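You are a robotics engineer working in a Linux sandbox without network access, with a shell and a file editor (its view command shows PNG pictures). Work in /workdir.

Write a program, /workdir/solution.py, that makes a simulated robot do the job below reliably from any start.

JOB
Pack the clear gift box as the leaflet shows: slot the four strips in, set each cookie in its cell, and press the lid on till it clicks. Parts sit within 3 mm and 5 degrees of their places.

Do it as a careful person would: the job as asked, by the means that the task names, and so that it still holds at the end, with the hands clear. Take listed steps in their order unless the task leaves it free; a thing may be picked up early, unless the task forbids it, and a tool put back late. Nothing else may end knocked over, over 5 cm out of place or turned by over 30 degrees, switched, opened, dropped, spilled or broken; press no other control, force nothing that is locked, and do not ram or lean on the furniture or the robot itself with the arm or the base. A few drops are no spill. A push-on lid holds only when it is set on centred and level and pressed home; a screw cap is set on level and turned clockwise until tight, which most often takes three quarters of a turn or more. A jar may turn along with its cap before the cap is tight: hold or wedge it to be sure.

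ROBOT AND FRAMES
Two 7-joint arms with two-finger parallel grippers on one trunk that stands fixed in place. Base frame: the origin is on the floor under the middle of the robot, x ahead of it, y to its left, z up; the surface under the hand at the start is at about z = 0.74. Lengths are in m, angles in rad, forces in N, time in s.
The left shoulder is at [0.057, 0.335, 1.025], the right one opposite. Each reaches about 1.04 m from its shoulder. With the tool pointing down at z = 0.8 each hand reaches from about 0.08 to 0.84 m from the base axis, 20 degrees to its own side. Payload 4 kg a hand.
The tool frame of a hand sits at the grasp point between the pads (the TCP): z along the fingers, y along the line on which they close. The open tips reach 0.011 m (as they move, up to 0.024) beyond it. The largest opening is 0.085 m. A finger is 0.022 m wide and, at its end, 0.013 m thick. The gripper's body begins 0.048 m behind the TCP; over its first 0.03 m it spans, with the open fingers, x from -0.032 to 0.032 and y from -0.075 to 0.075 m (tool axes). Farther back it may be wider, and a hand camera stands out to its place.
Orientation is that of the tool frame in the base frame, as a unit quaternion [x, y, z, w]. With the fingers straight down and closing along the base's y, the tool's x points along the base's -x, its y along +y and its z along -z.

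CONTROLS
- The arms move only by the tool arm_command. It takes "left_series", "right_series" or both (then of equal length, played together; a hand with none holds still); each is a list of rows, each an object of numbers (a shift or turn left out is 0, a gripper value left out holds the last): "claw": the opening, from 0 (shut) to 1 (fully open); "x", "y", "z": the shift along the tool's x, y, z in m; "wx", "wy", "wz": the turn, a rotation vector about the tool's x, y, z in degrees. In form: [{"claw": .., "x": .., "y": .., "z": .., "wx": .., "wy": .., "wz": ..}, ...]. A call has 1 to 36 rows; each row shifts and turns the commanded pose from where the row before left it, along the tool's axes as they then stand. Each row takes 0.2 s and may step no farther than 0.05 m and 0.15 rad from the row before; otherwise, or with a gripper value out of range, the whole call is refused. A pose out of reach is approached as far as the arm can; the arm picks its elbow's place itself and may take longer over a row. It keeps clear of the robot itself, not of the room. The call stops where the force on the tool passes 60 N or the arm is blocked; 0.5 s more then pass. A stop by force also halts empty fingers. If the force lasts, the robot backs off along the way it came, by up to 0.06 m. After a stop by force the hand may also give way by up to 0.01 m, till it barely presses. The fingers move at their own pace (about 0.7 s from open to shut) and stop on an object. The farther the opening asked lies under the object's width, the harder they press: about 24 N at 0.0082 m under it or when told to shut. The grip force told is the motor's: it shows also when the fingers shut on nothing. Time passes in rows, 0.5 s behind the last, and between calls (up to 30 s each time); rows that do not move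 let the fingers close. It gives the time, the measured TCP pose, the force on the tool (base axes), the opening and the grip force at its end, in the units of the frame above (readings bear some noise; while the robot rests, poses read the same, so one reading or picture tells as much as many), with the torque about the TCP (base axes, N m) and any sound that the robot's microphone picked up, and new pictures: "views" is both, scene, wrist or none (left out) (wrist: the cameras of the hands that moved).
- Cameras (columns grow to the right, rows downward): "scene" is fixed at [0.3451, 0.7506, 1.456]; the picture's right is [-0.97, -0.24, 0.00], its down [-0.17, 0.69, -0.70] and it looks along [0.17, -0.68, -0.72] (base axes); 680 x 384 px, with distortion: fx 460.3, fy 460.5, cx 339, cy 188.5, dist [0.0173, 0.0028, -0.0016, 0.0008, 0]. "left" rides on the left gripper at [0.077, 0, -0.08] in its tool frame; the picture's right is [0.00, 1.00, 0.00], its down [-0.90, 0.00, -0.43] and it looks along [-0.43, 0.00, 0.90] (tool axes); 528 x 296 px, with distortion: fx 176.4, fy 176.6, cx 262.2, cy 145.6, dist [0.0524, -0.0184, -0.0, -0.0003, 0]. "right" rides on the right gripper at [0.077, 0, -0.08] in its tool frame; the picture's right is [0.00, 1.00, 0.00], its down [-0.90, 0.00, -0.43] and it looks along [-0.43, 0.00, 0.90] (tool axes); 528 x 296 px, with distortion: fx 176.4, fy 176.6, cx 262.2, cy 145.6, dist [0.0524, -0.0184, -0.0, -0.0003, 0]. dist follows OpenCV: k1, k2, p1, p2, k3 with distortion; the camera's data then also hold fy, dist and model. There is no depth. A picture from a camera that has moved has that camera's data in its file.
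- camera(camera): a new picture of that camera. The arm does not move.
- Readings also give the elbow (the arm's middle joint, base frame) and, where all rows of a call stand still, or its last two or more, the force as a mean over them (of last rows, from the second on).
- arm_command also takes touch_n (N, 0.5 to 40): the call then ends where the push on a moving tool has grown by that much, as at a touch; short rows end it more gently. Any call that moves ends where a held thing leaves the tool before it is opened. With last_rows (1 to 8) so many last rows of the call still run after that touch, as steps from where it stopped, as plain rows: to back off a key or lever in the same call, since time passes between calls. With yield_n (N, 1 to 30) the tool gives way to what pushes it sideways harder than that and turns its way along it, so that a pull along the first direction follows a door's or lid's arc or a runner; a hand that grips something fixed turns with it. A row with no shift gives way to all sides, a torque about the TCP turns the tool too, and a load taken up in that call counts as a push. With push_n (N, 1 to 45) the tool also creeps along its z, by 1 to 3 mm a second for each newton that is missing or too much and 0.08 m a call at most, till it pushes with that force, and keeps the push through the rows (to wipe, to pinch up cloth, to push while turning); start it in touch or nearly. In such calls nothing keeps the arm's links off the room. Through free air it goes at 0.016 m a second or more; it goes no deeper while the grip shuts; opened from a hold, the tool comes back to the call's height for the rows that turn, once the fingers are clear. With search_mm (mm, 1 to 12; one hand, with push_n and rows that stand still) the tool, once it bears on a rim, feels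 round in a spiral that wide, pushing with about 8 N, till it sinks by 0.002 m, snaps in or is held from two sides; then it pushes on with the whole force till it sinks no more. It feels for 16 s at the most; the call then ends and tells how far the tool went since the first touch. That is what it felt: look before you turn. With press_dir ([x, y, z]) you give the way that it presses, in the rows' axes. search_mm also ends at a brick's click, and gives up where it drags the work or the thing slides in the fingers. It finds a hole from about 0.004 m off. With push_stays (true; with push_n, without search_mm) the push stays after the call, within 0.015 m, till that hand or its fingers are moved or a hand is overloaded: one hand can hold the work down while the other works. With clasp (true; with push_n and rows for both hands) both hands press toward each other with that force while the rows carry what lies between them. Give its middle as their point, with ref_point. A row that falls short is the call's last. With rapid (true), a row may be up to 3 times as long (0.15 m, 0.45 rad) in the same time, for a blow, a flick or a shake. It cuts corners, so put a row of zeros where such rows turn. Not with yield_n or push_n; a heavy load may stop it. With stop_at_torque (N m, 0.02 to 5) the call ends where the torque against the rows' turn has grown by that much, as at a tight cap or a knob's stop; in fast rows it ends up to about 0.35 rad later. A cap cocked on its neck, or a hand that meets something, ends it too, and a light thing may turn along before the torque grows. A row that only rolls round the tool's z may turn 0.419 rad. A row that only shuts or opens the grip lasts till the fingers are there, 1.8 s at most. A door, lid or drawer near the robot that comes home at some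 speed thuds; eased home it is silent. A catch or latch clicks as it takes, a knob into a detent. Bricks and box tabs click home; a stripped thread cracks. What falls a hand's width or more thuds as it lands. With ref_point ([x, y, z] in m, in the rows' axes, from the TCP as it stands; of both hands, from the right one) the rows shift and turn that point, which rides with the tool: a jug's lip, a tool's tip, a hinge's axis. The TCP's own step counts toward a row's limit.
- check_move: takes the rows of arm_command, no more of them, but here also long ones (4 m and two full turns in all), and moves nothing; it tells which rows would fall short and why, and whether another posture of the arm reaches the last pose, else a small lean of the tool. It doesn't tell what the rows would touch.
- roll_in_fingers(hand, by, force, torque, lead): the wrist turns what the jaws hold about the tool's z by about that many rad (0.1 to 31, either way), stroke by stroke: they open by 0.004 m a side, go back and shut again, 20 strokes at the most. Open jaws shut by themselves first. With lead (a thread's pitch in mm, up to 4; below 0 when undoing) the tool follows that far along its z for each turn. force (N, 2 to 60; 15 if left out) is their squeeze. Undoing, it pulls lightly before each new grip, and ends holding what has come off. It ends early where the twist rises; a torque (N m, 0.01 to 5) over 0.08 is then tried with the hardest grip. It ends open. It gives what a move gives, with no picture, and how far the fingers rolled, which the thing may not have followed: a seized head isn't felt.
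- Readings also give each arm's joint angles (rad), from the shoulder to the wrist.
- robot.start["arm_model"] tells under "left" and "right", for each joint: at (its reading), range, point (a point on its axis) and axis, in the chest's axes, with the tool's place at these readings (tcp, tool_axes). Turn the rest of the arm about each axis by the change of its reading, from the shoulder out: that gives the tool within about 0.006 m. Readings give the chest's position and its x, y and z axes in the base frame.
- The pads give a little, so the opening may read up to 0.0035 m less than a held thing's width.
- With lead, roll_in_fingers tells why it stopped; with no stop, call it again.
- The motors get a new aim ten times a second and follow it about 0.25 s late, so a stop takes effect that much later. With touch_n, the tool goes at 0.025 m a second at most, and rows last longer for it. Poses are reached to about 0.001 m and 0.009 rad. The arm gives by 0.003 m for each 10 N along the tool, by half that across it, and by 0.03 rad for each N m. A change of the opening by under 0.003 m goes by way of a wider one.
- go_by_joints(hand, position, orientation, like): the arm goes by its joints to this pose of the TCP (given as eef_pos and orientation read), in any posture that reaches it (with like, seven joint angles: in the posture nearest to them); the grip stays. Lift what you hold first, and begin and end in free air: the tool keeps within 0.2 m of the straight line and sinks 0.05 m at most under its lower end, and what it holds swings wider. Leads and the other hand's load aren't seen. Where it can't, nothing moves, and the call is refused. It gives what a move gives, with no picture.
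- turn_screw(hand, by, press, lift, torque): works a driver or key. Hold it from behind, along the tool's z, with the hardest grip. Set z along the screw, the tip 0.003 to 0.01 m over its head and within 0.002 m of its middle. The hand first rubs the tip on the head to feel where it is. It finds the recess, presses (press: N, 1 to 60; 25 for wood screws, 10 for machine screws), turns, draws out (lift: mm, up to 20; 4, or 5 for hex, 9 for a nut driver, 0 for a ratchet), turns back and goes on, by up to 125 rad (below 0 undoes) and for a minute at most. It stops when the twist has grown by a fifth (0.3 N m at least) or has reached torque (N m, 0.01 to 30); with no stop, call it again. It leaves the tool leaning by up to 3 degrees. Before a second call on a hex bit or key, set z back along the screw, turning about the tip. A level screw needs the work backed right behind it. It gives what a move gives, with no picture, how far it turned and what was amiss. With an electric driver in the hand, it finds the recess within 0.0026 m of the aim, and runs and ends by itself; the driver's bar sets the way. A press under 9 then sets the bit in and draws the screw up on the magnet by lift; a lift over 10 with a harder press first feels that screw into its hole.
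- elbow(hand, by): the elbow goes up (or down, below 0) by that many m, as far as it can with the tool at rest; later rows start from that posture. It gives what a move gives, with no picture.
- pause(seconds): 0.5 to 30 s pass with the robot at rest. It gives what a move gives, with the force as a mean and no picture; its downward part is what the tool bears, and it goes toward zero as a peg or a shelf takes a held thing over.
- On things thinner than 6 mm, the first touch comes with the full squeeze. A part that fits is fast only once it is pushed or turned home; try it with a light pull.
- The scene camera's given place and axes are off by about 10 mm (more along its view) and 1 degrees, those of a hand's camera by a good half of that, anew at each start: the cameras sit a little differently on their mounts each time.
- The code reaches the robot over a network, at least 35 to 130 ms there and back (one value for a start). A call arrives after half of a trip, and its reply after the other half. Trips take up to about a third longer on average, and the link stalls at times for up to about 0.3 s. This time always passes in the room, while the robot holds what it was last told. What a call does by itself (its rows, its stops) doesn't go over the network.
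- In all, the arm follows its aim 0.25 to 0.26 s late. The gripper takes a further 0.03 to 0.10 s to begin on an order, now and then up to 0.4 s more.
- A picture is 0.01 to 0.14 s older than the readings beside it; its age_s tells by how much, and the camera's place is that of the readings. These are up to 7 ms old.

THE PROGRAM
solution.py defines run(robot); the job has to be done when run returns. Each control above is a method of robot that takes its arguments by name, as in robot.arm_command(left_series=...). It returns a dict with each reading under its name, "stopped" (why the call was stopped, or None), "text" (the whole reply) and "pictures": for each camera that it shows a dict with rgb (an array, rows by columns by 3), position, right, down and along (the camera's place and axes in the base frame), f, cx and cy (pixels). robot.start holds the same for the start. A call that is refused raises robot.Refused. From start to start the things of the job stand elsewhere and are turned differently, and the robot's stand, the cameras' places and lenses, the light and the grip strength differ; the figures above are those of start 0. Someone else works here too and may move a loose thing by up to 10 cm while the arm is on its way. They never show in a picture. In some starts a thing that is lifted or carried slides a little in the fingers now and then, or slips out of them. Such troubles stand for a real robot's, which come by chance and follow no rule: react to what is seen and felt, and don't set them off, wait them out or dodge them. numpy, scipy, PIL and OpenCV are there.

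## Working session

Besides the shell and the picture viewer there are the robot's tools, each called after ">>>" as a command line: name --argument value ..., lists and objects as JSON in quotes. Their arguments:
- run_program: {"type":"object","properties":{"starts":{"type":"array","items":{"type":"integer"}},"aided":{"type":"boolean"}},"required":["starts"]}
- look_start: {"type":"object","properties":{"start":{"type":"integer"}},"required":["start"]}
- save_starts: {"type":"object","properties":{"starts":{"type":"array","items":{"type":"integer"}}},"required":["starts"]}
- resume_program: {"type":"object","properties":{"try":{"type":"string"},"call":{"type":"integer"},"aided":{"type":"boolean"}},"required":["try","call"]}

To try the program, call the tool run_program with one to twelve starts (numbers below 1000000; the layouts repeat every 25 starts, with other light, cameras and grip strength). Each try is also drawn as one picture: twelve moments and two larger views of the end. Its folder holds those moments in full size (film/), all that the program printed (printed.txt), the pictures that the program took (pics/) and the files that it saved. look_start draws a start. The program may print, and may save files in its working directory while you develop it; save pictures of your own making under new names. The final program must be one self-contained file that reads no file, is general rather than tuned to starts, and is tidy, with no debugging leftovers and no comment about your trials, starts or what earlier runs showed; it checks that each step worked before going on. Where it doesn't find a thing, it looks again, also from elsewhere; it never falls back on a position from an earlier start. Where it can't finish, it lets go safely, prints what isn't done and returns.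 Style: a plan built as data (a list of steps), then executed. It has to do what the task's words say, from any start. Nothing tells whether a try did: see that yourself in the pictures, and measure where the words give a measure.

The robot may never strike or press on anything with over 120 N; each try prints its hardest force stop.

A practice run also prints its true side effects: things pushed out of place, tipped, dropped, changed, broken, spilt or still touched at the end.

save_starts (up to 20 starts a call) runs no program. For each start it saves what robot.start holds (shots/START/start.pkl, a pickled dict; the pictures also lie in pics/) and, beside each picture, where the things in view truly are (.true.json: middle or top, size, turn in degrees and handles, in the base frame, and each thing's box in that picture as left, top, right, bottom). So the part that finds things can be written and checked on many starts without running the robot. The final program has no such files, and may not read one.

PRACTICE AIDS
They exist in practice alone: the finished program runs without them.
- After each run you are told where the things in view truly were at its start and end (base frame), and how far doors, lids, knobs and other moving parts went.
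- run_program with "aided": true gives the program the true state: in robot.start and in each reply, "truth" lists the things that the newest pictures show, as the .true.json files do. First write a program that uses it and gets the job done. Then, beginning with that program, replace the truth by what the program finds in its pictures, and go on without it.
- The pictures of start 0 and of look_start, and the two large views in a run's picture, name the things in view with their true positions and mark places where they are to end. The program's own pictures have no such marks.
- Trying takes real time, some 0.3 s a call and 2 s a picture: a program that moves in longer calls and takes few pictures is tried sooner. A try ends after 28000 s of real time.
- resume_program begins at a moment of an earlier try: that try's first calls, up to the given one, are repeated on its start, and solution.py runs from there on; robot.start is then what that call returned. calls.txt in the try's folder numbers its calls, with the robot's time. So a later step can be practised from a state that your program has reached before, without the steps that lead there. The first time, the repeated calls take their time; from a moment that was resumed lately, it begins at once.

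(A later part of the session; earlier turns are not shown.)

```bash
cd /workdir/dev; sed -n 930,1440p ../solution.py
```

```text
SURVEY = [(np.array(spot), height) for height, spots in (
    (0.3, [(0.38, -0.02), (0.38, -0.22), (0.64, -0.22), (0.64, -0.02), (0.68, 0.14), (0.38, 0.18)]),
    (0.24, [(x, y) for y in (0.06, -0.12, -0.3) for x in (0.3, 0.51, 0.72)])) for spot in spots]
ENTRY_SHIFTS = np.array([0, 0, 0.7, -0.7, 0, 1.4, -1.4, 0.7, -0.7, 2, -2]) * MM


class Packer:
    """The steps of the job, and what has been seen of the table so far."""

    def __init__(self, robot):
        self.left, self.right = Hand(robot, "left"), Hand(robot, "right")
        self.hand = self.left
        self.box = pose_of(0.47, 0.16, FLOOR)
        self.strips = []
        self.rack = None
        self.astray = False
        self.scattered = False
        self.leeway = 45 * MM
        self.survey = cycle(SURVEY)
        self.sightings = {kind: [] for kind in COOKIES}

    def use(self, hand):
        """Make a hand the working one, with the other out of its way."""
        if hand is not self.hand:
            self.hand.park()
            self.hand = hand
        return hand

    def search(self, name, first, spot):
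        """Look from a place, then from the lookouts round about, until a thing is spotted."""
        for place in [first] + sorted(LOOKOUTS, key=lambda lookout: apart(lookout, first)):
            found = spot(self.hand.look_down(place, 0.3), place)
            if found is not None:
                return found
        raise Setback(f"no {name} was found")

    def take_postures(self):
        for hand in (self.right, self.left):
            hand.take_posture()
            hand.grip(WIDEST)
            hand.park()

    def withdraw(self):
        """Put back whatever is still held, and take the hands away."""
        for hand in (self.left, self.right):
            if hand.load:
                self.use(hand).put_back()
        self.hand.park()

    # ------------------------------------------------------------ the box

    def find_box(self):
        """Search for the box; a sighting counts once it is borne out from right above."""
        def confirmed(view, around):
            for _ in range(3):
                box = spot_box(view, around, self.box[3], self.strips)
                if box is None or apart(box, view.eye) < 0.05:
                    return box
                view, around = self.hand.look_down(box, 0.3), box
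            return None

        self.box = self.search("box", self.box, confirmed)

    def calibrate(self, name):
        self.use(getattr(self, name))
        self.find_box()
        self.box = calibrate(self.hand, self.box)

    def see_box(self, yaw=None):
        """Measure the box's pose afresh; gives the view."""
        hand = self.hand
        for _ in range(3):
            if yaw is None:
                view = hand.look_down(self.box, 0.235)
            else:
                hand.travel(hand.viewpoint(carry(pose_of(*self.box[:3], yaw), [-0.045, 0, 0]), 0.21, yaw))
                view = hand.look()
            box = fit_box(view, self.box, self.strips)
            if box is not None:
                self.box = box
                return view
            self.find_box()
        raise Setback("the box could not be measured")

    def box_stands(self, view):
        """Whether a close view shows the box where it was measured."""
        shapes = self.strips if len(self.strips) > 2 else [BOX]
        box, agreement = fit([view], shapes, self.box, [0.005, 0.005, 0, 0.05, 0, 0], (4, 2.5))
        return agreement > 0.68 and apart(box, self.box) < 3.5 * MM

    def approach_box(self, pose, yaw=None):
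        """Carry the load to a pose over the box, and see that the box has not shifted meanwhile; gives the view."""
        hand, measured = self.hand, self.box
        hand.travel(pose, step=0.025)
        view = hand.look()
        hand.check_load()
        if not self.box_stands(view):
            self.see_box(yaw)
            if apart(self.box, measured) > MM:
                raise Setback("the box has shifted")
            hand.travel(pose, step=0.025)
        return view

    # ------------------------------------------------------------ strips

    def sight_strip(self, strip):
        """Hover over an upright strip and measure it closely."""
        hand = self.hand
        hand.travel(hand.leaning(compose(strip, pose_of(z=32 * MM))), opening=STRIP_OPENING)
        strip, agreement = fit([hand.look()], [STRIP], strip, [0.005, 0.005, 0, 0.05, 0, 0], (10, 5, 2.5))
        if agreement < 0.5:
            raise Setback("the strip is no longer where it was seen")
        return strip

    def take_upright_strip(self, strip):
        hand = self.hand
        self.rack = self.sight_strip(hand.facing(pose_of(*strip[:5])))
        self.astray = True
        hand.take("strip", self.rack, STRIP_WIDTH, hand.leaning(compose(self.rack, inverse(STRIP_HELD))))

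    def take_flat_strip(self, slab, side, along):
        """Take a flat strip across its width, some way from its middle; its edge on one side is to become its top."""
        hand = self.hand
        low_edge = max(slab[2] - abs(np.sin(slab[5])) * STRIP_HEIGHT / 2, TABLE + 2 * MM)
        grasp = hand.facing(compose(pose_of(*slab[:2], low_edge, *slab[3:5]), pose_of(along, 0, SLAB_DEPTH)))
        hand.travel(hand.leaning(at_height(grasp, max(grasp[2] + 15 * MM, HOVER))), opening=SLAB_OPENING)
        hand.take("strip", on_edge(pose_of(*slab[:5]), side), STRIP_HEIGHT, hand.leaning(grasp))

    def rest_strip(self):
        """Lay a flat strip across a corner of the box's rim, where its middle is free; gives its pose."""
        hand = self.hand
        yaw = hand.yaws(self.box, self.box[3] + QUARTER / 2, QUARTER)[0]
        slab = compose(pose_of(*self.box[:2], RIM + STRIP_WIDTH / 2, yaw), pose_of(y=56 * MM))
        hand.load.source = compose(slab, pose_of(-hand.load.held[0], 0, SLAB_DEPTH))
        hand.put_back()
        return slab

    def pick_racked_strip(self, near, up):
        """Look across the strips that stand near a pose, and take one with its notches the right way."""
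        hand = self.hand
        bearing = hand.bearing(near)
        yaw = max(nearest_angle(near[3] + QUARTER, bearing, np.pi), bearing + 10 * DEG)
        for back in (0.07, 0.13, 0.19, 0.02):
            spot = carry(pose_of(*near[:3], yaw), [-back, 0, 0])
            hand.travel(hand.viewpoint(spot, 0.2, yaw, 12 * DEG), opening=WIDEST)
            view = hand.look()
            for strip in sorted(standing_strips(view, near), key=lambda pose: apart(pose, view.eye)):
                if not in_box(self.box, strip[:3], 25 * MM) and notches_up(view, strip) == up:
                    self.take_upright_strip(strip)
                    return hand.load
        return None

    def get_at_strip(self, slab, views, up):
        """Take a fallen strip by its middle, or else move it to where that is easier; gives its pose."""
        side = np.copysign(1, slab[5])
        verdicts = [notches_up(view, on_edge(slab, side)) for view in (views[:2] if upright(slab) else views[2:])]
        notched = next((verdict for verdict in verdicts if verdict is not None), None)
        taken = crowding(views[2], slab, self.box, self.strips)
        grasp = (taken.max(1) + 1.5 * abs(SLAB_GRASPS)).argmin()
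        try:
            if upright(slab) and notched == up:
                self.take_upright_strip(on_edge(slab, side))
                return slab
            if abs(slab[5]) < 35 * DEG and taken[grasp].max() < 0.2:
                self.take_flat_strip(slab, side if notched == up else -side, SLAB_GRASPS[grasp])
                well_held = notched is not None and abs(SLAB_GRASPS[grasp]) < 15 * MM and abs(slab[5]) < 17 * DEG
                return slab if well_held else self.rest_strip()
        except Setback:
            self.hand.back_off()
        return self.slide_strip(slab, *taken[:3].mean(0))

    def slide_strip(self, slab, right, left):
        """Topple a fallen strip, or slide it toward the side that is less taken; gives its rough pose."""
        flat = abs(slab[5]) < 17 * DEG
        way = np.copysign(1, right - left - np.sin(2 * slab[5]) * (not flat)) * axes_of(levelled(slab))[:, 1]
        length = (7 + 15 * abs(right - left) if flat else 22) * MM
        height = carry(pose_of(roll=slab[5]), SLAB.corners)[:, 2].max()
        top = slab + pose_of(*(8 if upright(slab) else 4) * MM * way[:2], height)
        self.hand.drag(top, length * way, 0, 0, push_n=4)
        return slab + pose_of(*0.7 * length * way[:2])

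    def slide_box_from(self, slab):
        """Slide the box a little away from a strip that has fallen so close to it that the fingers have no room."""
        place = local(self.box, slab[:3])[:2]
        length = min(FLOOR_HALF + 62 * MM - abs(place).max(), self.leeway)
        if length > 8 * MM and slab[2] < STRIP_TOP and not in_box(self.box, slab[:3], 3 * MM):
            start = self.box
            self.box = compose(start, pose_of(*-length * np.trunc(place / abs(place).max())))
            self.leeway -= length
            self.hand.drag(start, self.box - start, 0, 0, push_n=4)
            self.see_box()

    def pick_fallen_strip(self, places, up):
        """Look from some places for a strip that has fallen, and take it."""
        hand = self.hand
        slab = fallen_strip([hand.look_down(place, 0.24) for place in places], self.box, self.strips)
        for _ in range(5):
            if slab is None:
                return None
            self.slide_box_from(slab)
            views = [hand.look_down(compose(levelled(slab), pose_of(y=y)), 0.24) for y in (-0.07, 0.07, 0)]
            slab = fallen_strip(views, self.box, self.strips)
            if slab is not None and apart(slab, views[-1].eye) < 0.04:
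                slab = self.get_at_strip(slab, views, up)
            if hand.load:
                return hand.load
        raise Setback("the fallen strip cannot be got at")

    def pick_strip(self, up):
        """Take the strip that was dropped on the way from the rack to the box, or else one from the rack."""
        def pick_seen(view, around):
            bars = [bar for bar in red_bars(view, around, 0.3) if not is_slotted(bar, self.box, self.strips)]
            for bar in bars:
                places = [compose(bar, pose_of(y=y)) for y in (-0.04, 0.04)]
                if self.rack is not None and self.pick_fallen_strip(places, up):
                    return self.hand.load
            return self.pick_racked_strip(bars[0], up) if bars else None

        if self.astray and self.pick_fallen_strip(np.linspace(self.rack, self.box, 4), up):
            return
        if self.rack is None or not self.pick_racked_strip(self.rack, up):
            self.search("strip", self.box + pose_of(0.1, 0.05), pick_seen)

    def turn_strip(self):
        """Pass a flat strip to the right hand, which turns it on edge by one end, and take it back."""
        left, right = self.left, self.right
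        flat = left.load.held
        middle = compose(EXCHANGE, pose_of(*carry(flat, [0, 0, -STRIP_HEIGHT / 2]) * [1, 0, 1]))
        vice = compose(middle, pose_of(STRIP_HALF + 4 * MM, pitch=-QUARTER)) - pose_of(yaw=4 * QUARTER)
        rolls = [compose(vice, pose_of(yaw=turn)) for turn in np.linspace(-np.sign(flat[1]) * QUARTER, 0, 14)]
        left.travel(EXCHANGE)
        try:
            right.travel(compose(rolls[0], pose_of(z=0.05)), opening=STRIP_OPENING)
            right.go(rolls[0], step=0.01)
            right.close_on("strip", middle, STRIP_WIDTH)
            left.release(SLAB_OPENING)
            left.go(compose(middle, pose_of(z=0.06)), step=0.02)
            right.go(*rolls[1:])
            strip = self.sight_strip(compose(middle, pose_of(z=STRIP_HEIGHT / 2)))
            left.go(compose(strip, inverse(STRIP_HELD)), step=0.01)
            left.close_on("strip", strip, STRIP_WIDTH)
            left.load.source = compose(self.rack, inverse(STRIP_HELD))
        finally:
            right.release(STRIP_OPENING)
            right.go(compose(right.aim, pose_of(z=0.06)), step=0.02)
            right.park()

    def strip_in_hand(self, view):
        self.hand.check_load()
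        guess = compose(view.tool, pose_of(z=self.hand.load.held[2]))
        strip = fit([view], [STRIP], guess, [0.005, 0.001, 0, 0, 0, 0], (10, 5, 2.5))[0]
        return compose(inverse(view.tool), strip)

    def feel_home(self, home):
        """Lower the strip, shifting along it while it catches on the rim or a notch; False if it never goes in."""
        hand, entry = self.hand, home[2] + RIM - FLOOR
        for shift in ENTRY_SHIFTS:
            pose = compose(home, pose_of(shift))
            hand.go(at_height(pose, max(hand.aim[2], entry) + 3 * MM), step=4 * MM)
            hand.lower(pose, entry - 5 * MM, touch=2, step=MM)
            if not hand.stopped:
                gap = hand.lower(pose, home[2] - 4 * MM, touch=4) - 4 * MM
                if gap < 7 * MM:
                    return True
        return False

    def slot_strip(self, up, turn, side):
        """Slot a strip with its notches up or down into the grooves on one side of the box's middle."""
        hand = self.use(self.left)
        if not hand.load:
            self.pick_strip(up)
        if hand.load.width > STRIP_WIDTH:
            self.turn_strip()
        yaw = hand.yaws(self.box, self.box[3] + turn, np.pi)[0]
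        held = self.strip_in_hand(self.see_box(yaw))
        seat = compose(self.box, groove(turn, side))
        seat[3] = nearest_angle(seat[3], yaw, np.pi)
        above = at_height(compose(seat, inverse(held)), RIM + STRIP_HEIGHT + 18 * MM)
        held = self.strip_in_hand(self.approach_box(above, yaw))
        if not self.feel_home(compose(seat, inverse(held))):
            hand.put_back()
            self.find_box()
            raise Setback("the strip does not go into its grooves")
        self.strips.append(slotted(turn, side))
        self.astray = False
        hand.release(14 * MM)

    def press_strip(self, turn, side):
        """Press on a slotted strip with a fingertip, and feel that it is down."""
        hand = self.hand
        top = compose(self.box, groove(turn, side))
        top[3] = nearest_angle(top[3], hand.pose[3], np.pi)
        top = compose(top, pose_of(0, 6 * MM, fingertip(0)))
        hand.travel(at_height(top, top[2] + 14 * MM), opening=0)
        gap = hand.lower(top, top[2] - 4 * MM, touch=5) - 4 * MM
        if abs(gap) > 2.5 * MM:
            hand.rise()
            self.see_box()
            raise Setback("the strip's top is not at its height")

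    # ------------------------------------------------------------ cookies

    def sight(self, kind, cookie, agreement):
        """Note where a cookie was seen; the surest sighting comes last."""
        known = [item for item in self.sightings[kind] if apart(item[0], cookie) > 0.025]
        self.sightings[kind] = sorted(known + [(cookie, agreement)], key=lambda item: item[1])

    def survey_cookies(self):
        """Look for cookies from the next lookout."""
        spot, height = next(self.survey)
        view = self.use(self.right if spot[1] < 0.1 else self.left).look_down(spot, height)
        for kind in COOKIES:
            for cookie, agreement in spot_cookies(view, kind, self.box, 0.27):
                self.sight(kind, cookie, agreement)

    def find_cookie(self, kind, seat):
        """Bring the better hand over a cookie of a kind; gives the cookie's pose and the view of it."""
        for _ in range(len(SURVEY) + 1):
            while self.sightings[kind]:
                cookie, agreement = self.sightings[kind].pop()
                hand = self.use(max((self.hand, self.left, self.right), key=lambda h: least_pitch(h, cookie, seat)))
                for height in (0.2, 0.18, 0.23):
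                    view = hand.look_down(cookie, height, COOKIE_OPENING)
                    near = [pose for pose, _ in spot_cookies(view, kind, self.box, 0.15)]
                    if not near and agreement < 0.8:
                        break
                    cookie = min(near, key=lambda pose: apart(pose, view.eye), default=cookie)
                    if near and apart(cookie, view.eye) < 0.015:
                        self.sight(kind, cookie, 2.0)
                        return cookie, view
            self.survey_cookies()
        raise Setback(f"no {kind} cookie was found")

    def pick_cookie(self, kind, seat):
        cookie, view = self.find_cookie(kind, seat)
        hand = self.hand
        least = least_pitch(hand, cookie, seat)
        choices = [(clutter(view, cookie, yaw) - 0.02 * pitch + 0.001 * abs(yaw - hand.pose[3]), yaw, pitch)
                   for pitch in PINCH_PITCHES[PINCH_PITCHES <= least][:3] if np.isfinite(least)
                   for yaw in pinch_yaws(hand, cookie, pitch)]
        if not choices:
            raise Setback(f"the {kind} cookie is out of reach")
        _, yaw, pitch = min(choices)
        waist = at_height(cookie, TABLE + COOKIE_WAIST)
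        grasp = pinch_pose(waist, yaw, pitch)
        above = at_height(grasp, grasp[2] + 35 * MM)
        hand.travel(above)
        again, agreement = fit_cookie(hand.look(), kind, cookie)
        if agreement < 0.4 or apart(again, cookie) > 7.5 * MM:
            if apart(self.find_cookie(kind, seat)[0], cookie) > 2 * MM:
                raise Setback(f"the {kind} cookie is no longer where it was seen")
            self.use(hand).travel(above)
        self.astray = True
        hand.take(f"{kind} cookie", waist, COOKIE_WIDTH, grasp)

    def seat(self, cell):
        return compose(self.box, pose_of(*np.array(cell) * CELL))

    def set_cookie(self, kind, cell):
        """Set a cookie of a kind into a cell of the box, unless one has slipped into it already."""
        if not self.hand.load:
            self.scattered |= self.astray
            if self.scattered and fit_cookie(self.see_box(), kind, self.seat(cell))[1] > BOXED_AGREEMENT:
                return
            self.pick_cookie(kind, self.seat(cell))
        hand, seat = self.hand, self.seat(cell)
        pitch, waist = hand.load.source[4], hand.load.held[:3] * [1, 0, 1]
        poses = [release_pose(self.box, seat, yaw, pitch, waist) for yaw in pinch_yaws(hand, seat, pitch)]
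        if not poses:
            hand.put_back()
            raise Setback("the cell is out of reach")
        pose = min(poses, key=lambda pose: pose[2] + 0.001 * abs(pose[3] - hand.pose[3]))
        self.approach_box(at_height(pose, pose[2] + 22 * MM))
        gap = hand.lower(pose, pose[2], touch=3, step=4 * MM)
        if gap > 4 * MM:
            raise Setback("the cookie met something over its cell")
        self.sightings[kind].pop()
        self.astray = False
        hand.release(42 * MM)

    def measure_cookie(self, view, kind, cell):
        """The pose of the cookie in a cell, from a view of the box or else from right over the cell."""
        for height in (0.2, 0.17, 0.23, None):
            cookie, agreement = fit_cookie(view, kind, self.seat(cell))
            if agreement > BOXED_AGREEMENT:
                return fit([view], [BOXED_COOKIES[kind]], cookie, [0.002, 0.002, 0, 0, 0, 0], (3, 2.5))[0]
            if height:
                view = self.hand.look_down(self.seat(cell), height)
        raise Setback(f"no upright {kind} cookie shows in its cell")

    def slide_cookie(self, cookie, seat):
        """Lay the fingertips on a cookie's dome and slide it to the middle of its cell."""
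        top = compose(seat, pose_of(*np.clip(local(seat, cookie[:3])[:2], -2.5 * MM, 2.5 * MM), COOKIE_HEIGHT))
        hand = self.use(min((self.hand, self.left, self.right), key=lambda h: abs(h.overreach(at_height(top, TRAVEL)))))
        hand.drag(top, seat - cookie, SLIDE_OPENING, QUARTER)

    def centre_cookies(self, slack, *cells):
        """See that the cookies in some cells sit in the middle of them, and slide those that do not."""
        for _ in range(3):
            view = self.see_box()
            cookies = [(self.measure_cookie(view, kind, cell), self.seat(cell)) for kind, cell in cells]
            astray = [pair for pair in cookies if apart(*pair) > slack]
            if not astray:
                return
            for cookie, seat in astray:
                self.slide_cookie(cookie, seat)
        raise Setback("a cookie does not stay in the middle of its cell")

    # ------------------------------------------------------------ the lid

    def pick_lid(self):
        hand = self.hand
        lid = self.search("lid", self.box + pose_of(0, 0.2), lambda view, around: spot_lid(view, around, self.box))
        lid[3] = hand.yaws(lid, lid[3], QUARTER)[0]
        hand.travel(compose(lid, pose_of(z=0.06)), opening=45 * MM)
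        view = hand.look()
        knob, agreement = fit([view], [KNOB], lid, [0.005, 0.005, 0, 0, 0, 0], (10, 5, 2.5), swell=1.3)
        lid = fit([view], [LID], knob, [0.002, 0.002, 0, 0.05, 0, 0], (6, 4, 2.5))[0]
        if agreement < 0.45 or apart(knob, lid) > 5 * MM:
            raise Setback("the lid is no longer where it was seen")
        hand.take("lid", lid, KNOB_WIDTH, compose(lid, inverse(LID_HELD)))

    def lid_in_hand(self, view):
        lid = fit([view], [LID], compose(view.tool, LID_HELD), [0.005, 0.002, 0.003, 0.03, 0.03, 0])[0]
        return compose(inverse(view.tool), lid)

    def press_lid(self):
        """Set the lid on the box and press until it clicks."""
        self.use(self.right if self.left.load else self.left)
        self.see_box()
        hand = self.use(self.left)
        if not hand.load:
            self.pick_lid()
        seat = pose_of(*self.box[:2], LID_HOME, hand.yaws(self.box, self.box[3], QUARTER)[0])
        home = compose(seat, inverse(self.lid_in_hand(self.approach_box(at_height(seat, TRAVEL)))))
        hand.go(at_height(home, home[2] + 13 * MM), step=0.01)
        gap = hand.lower(home, home[2] - 3 * MM, touch=3, step=MM) - 3 * MM
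        if gap > 4.5 * MM:
            raise Setback("the lid rests on the rim")
        for force in (22, 30, 40):
            hand.lower(home, hand.aim[2] - 20 * MM, touch=force, step=MM)
            if "snap" in hand.heard:
                hand.release(45 * MM)
                return
        raise Setback("the lid does not click")

    def check_lid(self):
        """From well above, with the hand clear, see that the lid's knob stands over the middle of the box."""
        view = self.hand.look_down(self.box, 0.3)
        knob, agreement = fit([view], [KNOB], at_height(self.box, LID_HOME), [0.005, 0.005, 0, 0, 0, 0], swell=1.3)
        if agreement < 0.45 or apart(knob, self.box) > 5 * MM:
            self.see_box()
            raise Setback("the lid does not show in the middle of the box")


# ---------------------------------------------------------------- the plan

@dataclass
class Step:
    title: str
    action: Callable
    arguments: tuple = ()


STRIPS = [("near strip, notches up", True, QUARTER, 1), ("far strip, notches up", True, QUARTER, -1),
          ("left strip, notches down", False, 0.0, 1), ("right strip, notches down", False, 0.0, -1)]
CELLS = [("white", (0, 0)),
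         *(("yellow", cell) for cell in ((1, 0), (0, 1), (-1, 0), (0, -1))),
         *(("brown", cell) for cell in ((1, 1), (-1, 1), (1, -1), (-1, -1)))]
ATTEMPTS = 5

PLAN = [
    Step("bring the arms into posture", Packer.take_postures),
    *(Step(f"measure the {name} camera on the box", Packer.calibrate, (name,)) for name in ("right", "left")),
    *(step for name, up, turn, side in STRIPS for step in (
        Step(f"slot in the {name}", Packer.slot_strip, (up, turn, side)),
        Step(f"press down the {name}", Packer.press_strip, (turn, side)))),
    *(step for kind, cell in CELLS for step in (
        Step(f"set a {kind} cookie in cell {cell}", Packer.set_cookie, (kind, cell)),
        Step(f"centre the cookie in cell {cell}", Packer.centre_cookies, (1.7 * MM, (kind, cell))))),
    Step("check all cookies", Packer.centre_cookies, (2 * MM, *CELLS)),
    Step("press the lid on", Packer.press_lid),
    Step("check the lid", Packer.check_lid),
]


def carry_out(packer, step, failures):
    """Do one step, beginning it afresh after each setback; False if it cannot be done."""
    for attempt in range(ATTEMPTS):
        try:
            if attempt:
                packer.hand.back_off()
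            step.action(packer, *step.arguments)
            return True
        except failures as failure:
            print(f"{step.title}: {failure}")
    return False


def run(robot):
    packer, failures, steps = Packer(robot), (Setback, robot.Refused), list(PLAN)
    while steps and carry_out(packer, steps[0], failures):
        steps.pop(0)
    if steps:
        carry_out(packer, Step("take the hands away", Packer.withdraw), failures)
    print("Not done: " + "; ".join(step.title for step in steps) if steps else "The box is packed and shut.")
```

>>> run_program --starts '[500,501,502,503,504,505,506,507,508,509,510,511]'

```text
start 500: the program ran to its end; ended at 766 s after 336 calls; force stops 0; side effects: none; picture: runs/044_start500/film.png
truly, at the start (base frame, m): clear gift box middle [0.453, 0.119, 0.758], turned -87.0 degrees; red divider strip middle [0.632, 0.225, 0.76], turned -72.0 degrees; red divider strip middle [0.664, 0.235, 0.76], turned -72.0 degrees; red divider strip middle [0.695, 0.245, 0.76], turned -72.0 degrees; red divider strip middle [0.727, 0.255, 0.76], turned -72.0 degrees; white sugar cookie middle [0.371, -0.147, 0.753], turned -7.0 degrees; yellow pineapple cookie middle [0.556, -0.184, 0.753], turned 94.0 degrees; yellow pineapple cookie middle [0.568, -0.008, 0.757], turned -157.0 degrees; yellow pineapple cookie middle [0.686, 0.074, 0.753], turned -41.0 degrees; yellow pineapple cookie middle [0.622, 0.092, 0.753], turned 75.0 degrees; brown cocoa cookie middle [0.447, -0.039, 0.757], turned 90.0 degrees; brown cocoa cookie middle [0.435, -0.188, 0.753], turned -86.0 degrees; brown cocoa cookie middle [0.692, -0.021, 0.757], turned 144.0 degrees; brown cocoa cookie middle [0.78, -0.119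, 0.753], turned -171.0 degrees; clear square lid middle [0.495, 0.342, 0.76], turned 2.0 degrees; long cookie tray middle [0.558, -0.057, 0.744], turned -90.0 degrees
truly, at the end (base frame, m): clear gift box middle [0.454, 0.118, 0.758], turned -86.0 degrees; red divider strip middle [0.428, 0.116, 0.756], turned -86.0 degrees; red divider strip middle [0.481, 0.119, 0.756], turned -86.0 degrees; red divider strip middle [0.453, 0.144, 0.756], turned 4.0 degrees; red divider strip middle [0.457, 0.091, 0.756], turned 4.0 degrees; white sugar cookie middle [0.453, 0.119, 0.757], turned -4.0 degrees; yellow pineapple cookie middle [0.45, 0.171, 0.757], turned -159.0 degrees; yellow pineapple cookie middle [0.507, 0.121, 0.757], turned -154.0 degrees; yellow pineapple cookie middle [0.402, 0.115, 0.757], turned -40.0 degrees; yellow pineapple cookie middle [0.456, 0.065, 0.757], turned 126.0 degrees; brown cocoa cookie middle [0.397, 0.169, 0.757], turned 98.0 degrees; brown cocoa cookie middle [0.511, 0.068, 0.757], turned -85.0 degrees; brown cocoa cookie middle [0.504, 0.174, 0.757], turned 136.0 degrees; brown cocoa cookie middle [0.404, 0.061, 0.757], turned -170.0 degrees; clear square lid middle [0.454, 0.118, 0.787], turned 3.0 degrees; green dotted ring middle [0.447, -0.453, 0.765], turned -90.0 degrees
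slot in the left strip, notches down: the left arm was stopped: stopped in row 8 (left hand): the held thing left the tool; the commanded pose is now the measured one
The box is packed and shut.

start 501: the program ran to its end; ended at 628 s after 279 calls; force stops 0; side effects: none; picture: runs/044_start501/film.png
truly, at the start (base frame, m): clear gift box middle [0.358, -0.011, 0.758], turned -90.0 degrees; red divider strip middle [0.521, 0.102, 0.76], turned -76.0 degrees; red divider strip middle [0.553, 0.11, 0.76], turned -76.0 degrees; red divider strip middle [0.585, 0.118, 0.76], turned -76.0 degrees; red divider strip middle [0.617, 0.127, 0.76], turned -76.0 degrees; white sugar cookie middle [0.499, -0.011, 0.753], turned 19.0 degrees; yellow pineapple cookie middle [0.565, -0.187, 0.757], turned -25.0 degrees; yellow pineapple cookie middle [0.381, -0.21, 0.757], turned 165.0 degrees; yellow pineapple cookie middle [0.329, -0.327, 0.753], turned -138.0 degrees; yellow pineapple cookie middle [0.452, -0.181, 0.757], turned -130.0 degrees; brown cocoa cookie middle [0.264, -0.259, 0.753], turned 110.0 degrees; brown cocoa cookie middle [0.725, -0.28, 0.753], turned -175.0 degrees; brown cocoa cookie middle [0.512, -0.331, 0.753], turned 151.0 degrees; brown cocoa cookie middle [0.636, -0.327, 0.753], turned -167.0 degrees; clear square lid middle [0.361, 0.188, 0.76], turned -96.0 degrees; wooden strip rack middle [0.569, 0.114, 0.749], turned -76.0 degrees
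truly, at the end (base frame, m): clear gift box middle [0.358, -0.01, 0.758], turned -90.0 degrees; red divider strip middle [0.332, -0.01, 0.756], turned -90.0 degrees; red divider strip middle [0.385, -0.01, 0.756], turned -90.0 degrees; red divider strip middle [0.358, 0.016, 0.756], turned 0.0 degrees; red divider strip middle [0.358, -0.036, 0.756], turned 0.0 degrees; white sugar cookie middle [0.359, -0.01, 0.757], turned 17.0 degrees; yellow pineapple cookie middle [0.359, -0.062, 0.757], turned 99.0 degrees; yellow pineapple cookie middle [0.357, 0.044, 0.757], turned 105.0 degrees; yellow pineapple cookie middle [0.305, -0.01, 0.757], turned -163.0 degrees; yellow pineapple cookie middle [0.412, -0.01, 0.757], turned -76.0 degrees; brown cocoa cookie middle [0.412, 0.043, 0.757], turned 112.0 degrees; brown cocoa cookie middle [0.305, 0.045, 0.757], turned -170.0 degrees; brown cocoa cookie middle [0.306, -0.063, 0.757], turned 158.0 degrees; brown cocoa cookie middle [0.411, -0.063, 0.757], turned -171.0 degrees; clear square lid middle [0.358, -0.01, 0.787], turned -90.0 degrees; yellow fluted disc middle [0.347, -0.431, 0.761], turned -90.0 degrees
The box is packed and shut.

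start 502: the program ran to its end; ended at 648 s after 289 calls; force stops 0; side effects: none; picture: runs/044_start502/film.png
truly, at the start (base frame, m): clear gift box middle [0.426, 0.082, 0.758], turned -98.0 degrees; red divider strip middle [0.557, 0.163, 0.76], turned -98.0 degrees; red divider strip middle [0.59, 0.158, 0.76], turned -98.0 degrees; red divider strip middle [0.623, 0.154, 0.76], turned -98.0 degrees; red divider strip middle [0.655, 0.15, 0.76], turned -98.0 degrees; white sugar cookie middle [0.494, -0.134, 0.757], turned -116.0 degrees; yellow pineapple cookie middle [0.553, 0.038, 0.753], turned -177.0 degrees; yellow pineapple cookie middle [0.372, -0.233, 0.753], turned 81.0 degrees; yellow pineapple cookie middle [0.768, -0.18, 0.753], turned -115.0 degrees; yellow pineapple cookie middle [0.549, -0.234, 0.753], turned -146.0 degrees; brown cocoa cookie middle [0.368, -0.091, 0.757], turned 46.0 degrees; brown cocoa cookie middle [0.415, -0.153, 0.757], turned 81.0 degrees; brown cocoa cookie middle [0.635, -0.249, 0.753], turned -65.0 degrees; brown cocoa cookie middle [0.651, 0.015, 0.753], turned -39.0 degrees; clear square lid middle [0.419, 0.302, 0.76], turned 5.0 degrees; wooden strip rack middle [0.606, 0.156, 0.749], turned -98.0 degrees
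truly, at the end (base frame, m): clear gift box middle [0.431, 0.082, 0.758], turned -98.0 degrees; red divider strip middle [0.458, 0.078, 0.756], turned -98.0 degrees; red divider strip middle [0.405, 0.086, 0.756], turned -98.0 degrees; red divider strip middle [0.435, 0.108, 0.756], turned -8.0 degrees; red divider strip middle [0.427, 0.056, 0.756], turned -8.0 degrees; white sugar cookie middle [0.432, 0.081, 0.757], turned -121.0 degrees; yellow pineapple cookie middle [0.438, 0.135, 0.757], turned 75.0 degrees; yellow pineapple cookie middle [0.484, 0.075, 0.757], turned 98.0 degrees; yellow pineapple cookie middle [0.425, 0.029, 0.757], turned -111.0 degrees; yellow pineapple cookie middle [0.379, 0.09, 0.757], turned -106.0 degrees; brown cocoa cookie middle [0.386, 0.143, 0.757], turned 52.0 degrees; brown cocoa cookie middle [0.475, 0.022, 0.757], turned 76.0 degrees; brown cocoa cookie middle [0.491, 0.128, 0.757], turned -60.0 degrees; brown cocoa cookie middle [0.37, 0.037, 0.757], turned -39.0 degrees; clear square lid middle [0.431, 0.082, 0.787], turned -8.0 degrees; green dotted ring middle [0.397, -0.503, 0.765], turned -90.0 degrees
The box is packed and shut.

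start 503: the program ran to its end; ended at 712 s after 305 calls; force stops 0; side effects: none; picture: runs/044_start503/film.png
truly, at the start (base frame, m): 
truly, at the end (base frame, m): clear gift box middle [0.529, 0.082, 0.758], turned -100.0 degrees; red divider strip middle [0.503, 0.086, 0.756], turned -100.0 degrees; red divider strip middle [0.555, 0.077, 0.756], turned -100.0 degrees; red divider strip middle [0.533, 0.108, 0.756], turned -10.0 degrees; red divider strip middle [0.524, 0.056, 0.756], turned -10.0 degrees; white sugar cookie middle [0.528, 0.082, 0.757], turned 179.0 degrees; yellow pineapple cookie middle [0.581, 0.072, 0.757], turned -42.0 degrees; yellow pineapple cookie middle [0.519, 0.03, 0.757], turned -73.0 degrees; yellow pineapple cookie middle [0.477, 0.091, 0.757], turned 162.0 degrees; yellow pineapple cookie middle [0.538, 0.135, 0.757], turned -31.0 degrees; brown cocoa cookie middle [0.469, 0.039, 0.757], turned 116.0 degrees; brown cocoa cookie middle [0.571, 0.019, 0.757], turned -157.0 degrees; brown cocoa cookie middle [0.487, 0.144, 0.757], turned 85.0 degrees; brown cocoa cookie middle [0.591, 0.126, 0.757], turned 16.0 degrees; clear square lid middle [0.529, 0.082, 0.787], turned -10.0 degrees; green dotted ring middle [0.497, -0.503, 0.765], turned -90.0 degrees
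The box is packed and shut.

start 504: the program ran to its end; ended at 642 s after 288 calls; force stops 0; side effects: none; picture: runs/044_start504/film.png
truly, at the start (base frame, m): clear gift box middle [0.373, 0.056, 0.758], turned -113.0 degrees; red divider strip middle [0.528, 0.182, 0.76], turned -108.0 degrees; red divider strip middle [0.56, 0.172, 0.76], turned -108.0 degrees; red divider strip middle [0.591, 0.162, 0.76], turned -108.0 degrees; red divider strip middle [0.623, 0.152, 0.76], turned -108.0 degrees; white sugar cookie middle [0.262, -0.09, 0.753], turned -108.0 degrees; yellow pineapple cookie middle [0.548, -0.202, 0.757], turned 31.0 degrees; yellow pineapple cookie middle [0.462, -0.18, 0.757], turned 98.0 degrees; yellow pineapple cookie middle [0.725, -0.189, 0.753], turned 96.0 degrees; yellow pineapple cookie middle [0.577, 0.019, 0.753], turned 135.0 degrees; brown cocoa cookie middle [0.395, -0.122, 0.757], turned 66.0 degrees; brown cocoa cookie middle [0.346, -0.273, 0.753], turned 109.0 degrees; brown cocoa cookie middle [0.65, -0.012, 0.753], turned 125.0 degrees; brown cocoa cookie middle [0.437, -0.272, 0.753], turned -68.0 degrees; clear square lid middle [0.38, 0.274, 0.76], turned 175.0 degrees; long cookie tray middle [0.458, -0.157, 0.744], turned -90.0 degrees
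truly, at the end (base frame, m): clear gift box middle [0.375, 0.055, 0.758], turned -114.0 degrees; red divider strip middle [0.351, 0.065, 0.756], turned -113.0 degrees; red divider strip middle [0.4, 0.044, 0.756], turned -113.0 degrees; red divider strip middle [0.386, 0.08, 0.756], turned -24.0 degrees; red divider strip middle [0.365, 0.03, 0.756], turned -24.0 degrees; white sugar cookie middle [0.375, 0.056, 0.757], turned -111.0 degrees; yellow pineapple cookie middle [0.327, 0.076, 0.757], turned 75.0 degrees; yellow pineapple cookie middle [0.423, 0.034, 0.757], turned 127.0 degrees; yellow pineapple cookie middle [0.355, 0.007, 0.757], turned 95.0 degrees; yellow pineapple cookie middle [0.397, 0.104, 0.757], turned 12.0 degrees; brown cocoa cookie middle [0.348, 0.125, 0.757], turned 73.0 degrees; brown cocoa cookie middle [0.403, -0.014, 0.757], turned 107.0 degrees; brown cocoa cookie middle [0.306, 0.028, 0.757], turned 128.0 degrees; brown cocoa cookie middle [0.445, 0.083, 0.757], turned -64.0 degrees; clear square lid middle [0.375, 0.055, 0.787], turned 156.0 degrees; yellow fluted disc middle [0.347, -0.467, 0.761], turned -90.0 degrees
The box is packed and shut.

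start 505: the program ran to its end; ended at 602 s after 277 calls; force stops 0; side effects: none; picture: runs/044_start505/film.png
truly, at the start (base frame, m): 
truly, at the end (base frame, m): clear gift box middle [0.356, 0.074, 0.758], turned -92.0 degrees; red divider strip middle [0.329, 0.075, 0.756], turned -92.0 degrees; red divider strip middle [0.382, 0.073, 0.756], turned -92.0 degrees; red divider strip middle [0.356, 0.1, 0.756], turned 178.0 degrees; red divider strip middle [0.355, 0.047, 0.756], turned 178.0 degrees; yellow pineapple cookie middle [0.409, 0.072, 0.757], turned 104.0 degrees; yellow pineapple cookie middle [0.302, 0.075, 0.757], turned -96.0 degrees; yellow pineapple cookie middle [0.357, 0.127, 0.757], turned -74.0 degrees; yellow pineapple cookie middle [0.354, 0.021, 0.757], turned 79.0 degrees; brown cocoa cookie middle [0.304, 0.13, 0.757], turned 105.0 degrees; brown cocoa cookie middle [0.41, 0.125, 0.757], turned -146.0 degrees; brown cocoa cookie middle [0.407, 0.02, 0.757], turned 8.0 degrees; brown cocoa cookie middle [0.301, 0.023, 0.757], turned 115.0 degrees; clear square lid middle [0.356, 0.074, 0.787], turned -92.0 degrees; green dotted ring middle [0.347, -0.503, 0.765], turned -90.0 degrees; yellow fluted disc middle [0.347, -0.417, 0.761], turned -90.0 degrees
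The box is packed and shut.

start 506: the program ran to its end; ended at 665 s after 291 calls; force stops 0; side effects: none; picture: runs/044_start506/film.png
truly, at the start (base frame, m): 
truly, at the end (base frame, m): clear gift box middle [0.409, 0.02, 0.758], turned -94.0 degrees; red divider strip middle [0.382, 0.022, 0.756], turned -94.0 degrees; red divider strip middle [0.435, 0.018, 0.756], turned -94.0 degrees; red divider strip middle [0.41, 0.046, 0.756], turned 176.0 degrees; red divider strip middle [0.406, -0.006, 0.756], turned 176.0 degrees; white sugar cookie middle [0.408, 0.02, 0.757], turned 44.0 degrees; yellow pineapple cookie middle [0.356, 0.024, 0.757], turned -97.0 degrees; yellow pineapple cookie middle [0.461, 0.016, 0.757], turned 81.0 degrees; yellow pineapple cookie middle [0.404, -0.033, 0.757], turned -63.0 degrees; yellow pineapple cookie middle [0.412, 0.073, 0.757], turned 22.0 degrees; brown cocoa cookie middle [0.359, 0.077, 0.757], turned 81.0 degrees; brown cocoa cookie middle [0.464, 0.071, 0.757], turned -18.0 degrees; brown cocoa cookie middle [0.459, -0.035, 0.757], turned -122.0 degrees; brown cocoa cookie middle [0.352, -0.029, 0.757], turned -17.0 degrees; clear square lid middle [0.409, 0.02, 0.787], turned -94.0 degrees; yellow fluted disc middle [0.397, -0.467, 0.761], turned -90.0 degrees
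The box is packed and shut.

start 507: the program ran to its end; ended at 711 s after 325 calls; force stops 0; side effects: none; picture: runs/044_start507/film.png
truly, at the start (base frame, m): clear gift box middle [0.482, 0.073, 0.758], turned -4.0 degrees; red divider strip middle [0.616, 0.188, 0.76], turned -92.0 degrees; red divider strip middle [0.649, 0.187, 0.76], turned -92.0 degrees; red divider strip middle [0.682, 0.185, 0.76], turned -92.0 degrees; red divider strip middle [0.715, 0.184, 0.76], turned -92.0 degrees; white sugar cookie middle [0.66, -0.305, 0.753], turned -69.0 degrees; yellow pineapple cookie middle [0.395, -0.257, 0.753], turned 90.0 degrees; yellow pineapple cookie middle [0.61, -0.023, 0.753], turned 151.0 degrees; yellow pineapple cookie middle [0.416, -0.111, 0.757], turned 172.0 degrees; yellow pineapple cookie middle [0.707, -0.045, 0.753], turned -79.0 degrees; brown cocoa cookie middle [0.531, -0.296, 0.753], turned 105.0 degrees; brown cocoa cookie middle [0.464, -0.303, 0.753], turned -178.0 degrees; brown cocoa cookie middle [0.498, -0.127, 0.757], turned 121.0 degrees; brown cocoa cookie middle [0.762, -0.023, 0.753], turned 98.0 degrees; clear square lid middle [0.495, 0.29, 0.76], turned -90.0 degrees; long cookie tray middle [0.558, -0.157, 0.744], turned -90.0 degrees
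truly, at the end (base frame, m): clear gift box middle [0.484, 0.073, 0.758], turned -3.0 degrees; red divider strip middle [0.457, 0.075, 0.756], turned -93.0 degrees; red divider strip middle [0.51, 0.071, 0.756], turned -93.0 degrees; red divider strip middle [0.485, 0.1, 0.756], turned -3.0 degrees; red divider strip middle [0.483, 0.047, 0.756], turned -3.0 degrees; yellow pineapple cookie middle [0.487, 0.125, 0.757], turned 115.0 degrees; yellow pineapple cookie middle [0.43, 0.076, 0.757], turned 128.0 degrees; yellow pineapple cookie middle [0.538, 0.07, 0.757], turned 161.0 degrees; yellow pineapple cookie middle [0.48, 0.019, 0.757], turned -61.0 degrees; brown cocoa cookie middle [0.541, 0.123, 0.757], turned 110.0 degrees; brown cocoa cookie middle [0.533, 0.017, 0.757], turned -178.0 degrees; brown cocoa cookie middle [0.433, 0.128, 0.757], turned 111.0 degrees; brown cocoa cookie middle [0.426, 0.023, 0.757], turned 98.0 degrees; clear square lid middle [0.484, 0.073, 0.787], turned -93.0 degrees; yellow fluted disc middle [0.447, -0.467, 0.761], turned -90.0 degrees; yellow fluted disc middle [0.447, -0.381, 0.761], turned -90.0 degrees
slot in the far strip, notches up: the left arm was stopped: stopped in row 8 (left hand): the held thing left the tool; the commanded pose is now the measured one
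set a white cookie in cell (0, 0): the white cookie is no longer where it was seen
The box is packed and shut.

start 508: the program ran to its end; ended at 701 s after 319 calls; force stops 0; side effects: none; picture: runs/044_start508/film.png
truly, at the start (base frame, m): clear gift box middle [0.372, 0.076, 0.758], turned -98.0 degrees; red divider strip middle [0.55, 0.126, 0.76], turned -86.0 degrees; red divider strip middle [0.583, 0.129, 0.76], turned -86.0 degrees; red divider strip middle [0.616, 0.131, 0.76], turned -86.0 degrees; red divider strip middle [0.649, 0.133, 0.76], turned -86.0 degrees; white sugar cookie middle [0.522, -0.122, 0.757], turned -113.0 degrees; yellow pineapple cookie middle [0.439, -0.279, 0.753], turned 162.0 degrees; yellow pineapple cookie middle [0.35, -0.199, 0.757], turned -153.0 degrees; yellow pineapple cookie middle [0.607, -0.292, 0.753], turned -99.0 degrees; yellow pineapple cookie middle [0.677, -0.163, 0.753], turned 137.0 degrees; brown cocoa cookie middle [0.271, -0.208, 0.753], turned 107.0 degrees; brown cocoa cookie middle [0.524, -0.289, 0.753], turned 119.0 degrees; brown cocoa cookie middle [0.519, -0.018, 0.753], turned 80.0 degrees; clear square lid middle [0.416, 0.31, 0.76], turned 10.0 degrees; white guide ring middle [0.519, -0.381, 0.761], turned -90.0 degrees; wooden strip rack middle [0.6, 0.13, 0.749], turned -86.0 degrees
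truly, at the end (base frame, m): clear gift box middle [0.37, 0.077, 0.758], turned -98.0 degrees; red divider strip middle [0.343, 0.081, 0.756], turned -98.0 degrees; red divider strip middle [0.396, 0.073, 0.756], turned -98.0 degrees; red divider strip middle [0.374, 0.103, 0.756], turned -8.0 degrees; red divider strip middle [0.366, 0.05, 0.756], turned -8.0 degrees; yellow pineapple cookie middle [0.377, 0.129, 0.757], turned 108.0 degrees; yellow pineapple cookie middle [0.423, 0.068, 0.757], turned -84.0 degrees; yellow pineapple cookie middle [0.317, 0.085, 0.757], turned -159.0 degrees; yellow pineapple cookie middle [0.362, 0.025, 0.757], turned -140.0 degrees; brown cocoa cookie middle [0.416, 0.017, 0.757], turned 99.0 degrees; brown cocoa cookie middle [0.325, 0.138, 0.757], turned 114.0 degrees; brown cocoa cookie middle [0.43, 0.122, 0.757], turned -3.0 degrees; brown cocoa cookie middle [0.309, 0.033, 0.757], turned 76.0 degrees; clear square lid middle [0.37, 0.077, 0.787], turned -8.0 degrees; yellow fluted disc middle [0.347, -0.467, 0.761], turned -90.0 degrees; yellow fluted disc middle [0.433, -0.467, 0.761], turned -90.0 degrees
slot in the far strip, notches up: the left arm was stopped: stopped in row 8 (left hand): the held thing left the tool; the commanded pose is now the measured one
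slot in the left strip, notches down: the left arm was stopped: stopped in row 7 (left hand): the held thing left the tool; the commanded pose is now the measured one
set a yellow cookie in cell (0, -1): the yellow cookie is no longer where it was seen
The box is packed and shut.

start 509: the program ran to its end; ended at 713 s after 324 calls; force stops 0; side effects: none; picture: runs/044_start509/film.png
truly, at the start (base frame, m): clear gift box middle [0.5, 0.151, 0.758], turned -98.0 degrees; red divider strip middle [0.661, 0.252, 0.76], turned -79.0 degrees; red divider strip middle [0.694, 0.258, 0.76], turned -79.0 degrees; red divider strip middle [0.726, 0.264, 0.76], turned -79.0 degrees; red divider strip middle [0.758, 0.27, 0.76], turned -79.0 degrees; white sugar cookie middle [0.629, -0.086, 0.757], turned 8.0 degrees; yellow pineapple cookie middle [0.58, -0.172, 0.753], turned -129.0 degrees; yellow pineapple cookie middle [0.684, -0.163, 0.753], turned -53.0 degrees; yellow pineapple cookie middle [0.62, -0.028, 0.757], turned -55.0 degrees; yellow pineapple cookie middle [0.768, -0.217, 0.753], turned -51.0 degrees; brown cocoa cookie middle [0.648, 0.098, 0.753], turned 8.0 degrees; brown cocoa cookie middle [0.456, -0.189, 0.753], turned 71.0 degrees; brown cocoa cookie middle [0.512, -0.066, 0.757], turned 174.0 degrees; brown cocoa cookie middle [0.747, 0.069, 0.753], turned -72.0 degrees; clear square lid middle [0.545, 0.442, 0.76], turned -91.0 degrees; yellow fluted disc middle [0.497, -0.281, 0.761], turned -90.0 degrees
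truly, at the end (base frame, m): clear gift box middle [0.5, 0.148, 0.758], turned -98.0 degrees; red divider strip middle [0.474, 0.151, 0.756], turned -98.0 degrees; red divider strip middle [0.526, 0.144, 0.756], turned -98.0 degrees; red divider strip middle [0.503, 0.174, 0.756], turned -8.0 degrees; red divider strip middle [0.497, 0.121, 0.756], turned -8.0 degrees; white sugar cookie middle [0.5, 0.148, 0.757], turned 7.0 degrees; yellow pineapple cookie middle [0.446, 0.156, 0.757], turned -123.0 degrees; yellow pineapple cookie middle [0.552, 0.14, 0.757], turned -22.0 degrees; yellow pineapple cookie middle [0.508, 0.201, 0.757], turned -131.0 degrees; yellow pineapple cookie middle [0.493, 0.095, 0.757], turned 16.0 degrees; brown cocoa cookie middle [0.439, 0.102, 0.757], turned 2.0 degrees; brown cocoa cookie middle [0.544, 0.087, 0.757], turned 71.0 degrees; brown cocoa cookie middle [0.455, 0.209, 0.757], turned 167.0 degrees; brown cocoa cookie middle [0.56, 0.193, 0.757], turned -72.0 degrees; clear square lid middle [0.5, 0.148, 0.787], turned -98.0 degrees; green dotted ring middle [0.497, -0.453, 0.765], turned -90.0 degrees
set a white cookie in cell (0, 0): the white cookie is no longer where it was seen
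The box is packed and shut.

start 510: the program ran to its end; ended at 610 s after 275 calls; force stops 0; side effects: none; picture: runs/044_start510/film.png
truly, at the start (base frame, m): clear gift box middle [0.469, 0.145, 0.758], turned 169.0 degrees; red divider strip middle [0.647, 0.21, 0.76], turned -82.0 degrees; red divider strip middle [0.679, 0.215, 0.76], turned -82.0 degrees; red divider strip middle [0.712, 0.22, 0.76], turned -82.0 degrees; red divider strip middle [0.745, 0.224, 0.76], turned -82.0 degrees; white sugar cookie middle [0.631, 0.063, 0.753], turned 63.0 degrees; yellow pineapple cookie middle [0.371, -0.046, 0.753], turned -52.0 degrees; yellow pineapple cookie middle [0.475, -0.071, 0.757], turned 96.0 degrees; yellow pineapple cookie middle [0.433, -0.184, 0.753], turned 121.0 degrees; yellow pineapple cookie middle [0.681, -0.028, 0.757], turned 26.0 degrees; brown cocoa cookie middle [0.748, -0.173, 0.753], turned 120.0 degrees; brown cocoa cookie middle [0.526, -0.169, 0.753], turned 112.0 degrees; brown cocoa cookie middle [0.554, -0.061, 0.757], turned -141.0 degrees; brown cocoa cookie middle [0.676, -0.189, 0.753], turned 29.0 degrees; clear square lid middle [0.464, 0.364, 0.76], turned 81.0 degrees; yellow fluted disc middle [0.447, -0.281, 0.761], turned -90.0 degrees
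truly, at the end (base frame, m): clear gift box middle [0.472, 0.141, 0.758], turned 169.0 degrees; red divider strip middle [0.446, 0.146, 0.756], turned -101.0 degrees; red divider strip middle [0.498, 0.136, 0.756], turned -101.0 degrees; red divider strip middle [0.478, 0.168, 0.756], turned -11.0 degrees; red divider strip middle [0.467, 0.115, 0.756], turned -11.0 degrees; yellow pineapple cookie middle [0.482, 0.194, 0.757], turned 9.0 degrees; yellow pineapple cookie middle [0.42, 0.152, 0.757], turned 151.0 degrees; yellow pineapple cookie middle [0.461, 0.089, 0.757], turned 73.0 degrees; yellow pineapple cookie middle [0.524, 0.131, 0.757], turned 46.0 degrees; brown cocoa cookie middle [0.41, 0.099, 0.757], turned 119.0 degrees; brown cocoa cookie middle [0.43, 0.204, 0.757], turned 114.0 degrees; brown cocoa cookie middle [0.535, 0.185, 0.757], turned -137.0 degrees; brown cocoa cookie middle [0.513, 0.079, 0.757], turned 28.0 degrees; clear square lid middle [0.472, 0.141, 0.787], turned 79.0 degrees; green dotted ring middle [0.447, -0.453, 0.765], turned -90.0 degrees; yellow fluted disc middle [0.447, -0.367, 0.761], turned -90.0 degrees
The box is packed and shut.

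start 511: the program ran to its end; ended at 761 s after 327 calls; force stops 0; side effects: none; picture: runs/044_start511/film.png
truly, at the start (base frame, m): clear gift box middle [0.502, 0.184, 0.758], turned -6.0 degrees; red divider strip middle [0.684, 0.332, 0.76], turned -98.0 degrees; red divider strip middle [0.716, 0.327, 0.76], turned -98.0 degrees; red divider strip middle [0.749, 0.322, 0.76], turned -98.0 degrees; red divider strip middle [0.782, 0.318, 0.76], turned -98.0 degrees; white sugar cookie middle [0.573, -0.13, 0.753], turned 160.0 degrees; yellow pineapple cookie middle [0.593, 0.029, 0.757], turned 145.0 degrees; yellow pineapple cookie middle [0.753, 0.023, 0.757], turned 77.0 degrees; yellow pineapple cookie middle [0.824, -0.102, 0.753], turned -50.0 degrees; yellow pineapple cookie middle [0.663, 0.042, 0.757], turned 27.0 degrees; brown cocoa cookie middle [0.66, -0.159, 0.753], turned -93.0 degrees; brown cocoa cookie middle [0.757, -0.151, 0.753], turned 155.0 degrees; brown cocoa cookie middle [0.732, 0.154, 0.753], turned 142.0 degrees; brown cocoa cookie middle [0.792, 0.091, 0.753], turned -90.0 degrees; clear square lid middle [0.526, 0.402, 0.76], turned -77.0 degrees; wooden strip rack middle [0.733, 0.325, 0.749], turned -98.0 degrees
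truly, at the end (base frame, m): clear gift box middle [0.499, 0.183, 0.758], turned -6.0 degrees; red divider strip middle [0.525, 0.18, 0.756], turned -96.0 degrees; red divider strip middle [0.472, 0.186, 0.756], turned -96.0 degrees; red divider strip middle [0.501, 0.209, 0.756], turned 174.0 degrees; red divider strip middle [0.496, 0.156, 0.756], turned 174.0 degrees; white sugar cookie middle [0.5, 0.182, 0.757], turned 164.0 degrees; yellow pineapple cookie middle [0.553, 0.177, 0.757], turned -151.0 degrees; yellow pineapple cookie middle [0.494, 0.13, 0.757], turned 92.0 degrees; yellow pineapple cookie middle [0.504, 0.236, 0.757], turned -2.0 degrees; yellow pineapple cookie middle [0.447, 0.19, 0.757], turned 30.0 degrees; brown cocoa cookie middle [0.558, 0.231, 0.757], turned -133.0 degrees; brown cocoa cookie middle [0.451, 0.242, 0.757], turned 149.0 degrees; brown cocoa cookie middle [0.439, 0.137, 0.757], turned 136.0 degrees; brown cocoa cookie middle [0.547, 0.125, 0.757], turned -88.0 degrees; clear square lid middle [0.499, 0.183, 0.787], turned -96.0 degrees; green dotted ring middle [0.497, -0.403, 0.765], turned -90.0 degrees
set a yellow cookie in cell (0, -1): the yellow cookie is no longer where it was seen
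The box is packed and shut.
```

```bash
cd /workdir; ls runs/044_start500; ls runs/044_start500/pics | tail -8; cat dev/ev.py | head -50; cat dev/jv.py; cp solution.py dev/final_v12.py
```

```text
calls.txt
film
film.png
pics
printed.txt
solution.py
369_left.json
369_left.png
371_left.json
371_left.png
376_left.json
376_left.png
383_left.json
383_left.png
from dv import *
def errors(T):
    B=[t for t in T if 'gift box' in t['name']]
    if not B: return None
    box=pose_of(*B[0]['centre'],B[0]['yaw']*DEG); out={}
    for t in T:
        p=local(box,np.array(t['centre']))
        if abs(p[:2]).max()>0.085: continue
        if 'cookie' in t['name'] and 'tray' not in t['name']:
            out.setdefault('c',[]).append(float(round(np.linalg.norm(p[:2]-np.round(p[:2]/CELL)*CELL)*1000,1))); out.setdefault('tilt',[]).append(t['tilt'])
        if 'strip' in t['name']: out.setdefault('s',[]).append(float(round((abs(p[:2]).max()-GROOVE)*1000,1)))
        if 'lid' in t['name']: out['lid']=(p*1000).round(1).tolist(),t['tilt']
    out['tilt']=max(out.get('tilt',[0]))
    return out
if __name__=='__main__':
  for run in sys.argv[1:]:
    V,C=load(run)
    T=[r['truth'] for n,k,r in C if r.get('truth')]
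    print(run,errors(T[-1]) if T else None)
from dv import *
import glob, json
def jview(f, opening=WIDEST, mount=None):
    j=json.load(open(f[:-4]+'.json')); j['rgb']=cv2.imread(f)[...,::-1]
    given=np.array([j['right'],j['down'],j['along']]).T
    u,s,vt=np.linalg.svd(given); given=u@vt
    tool=pose_from(np.zeros(3),given@CAMERA_AXES.T); tool[:3]=np.array(j['position'])-carry(tool,CAMERA_PLACE)
    return View(j,tool,opening,np.zeros(6) if mount is None else mount)
```

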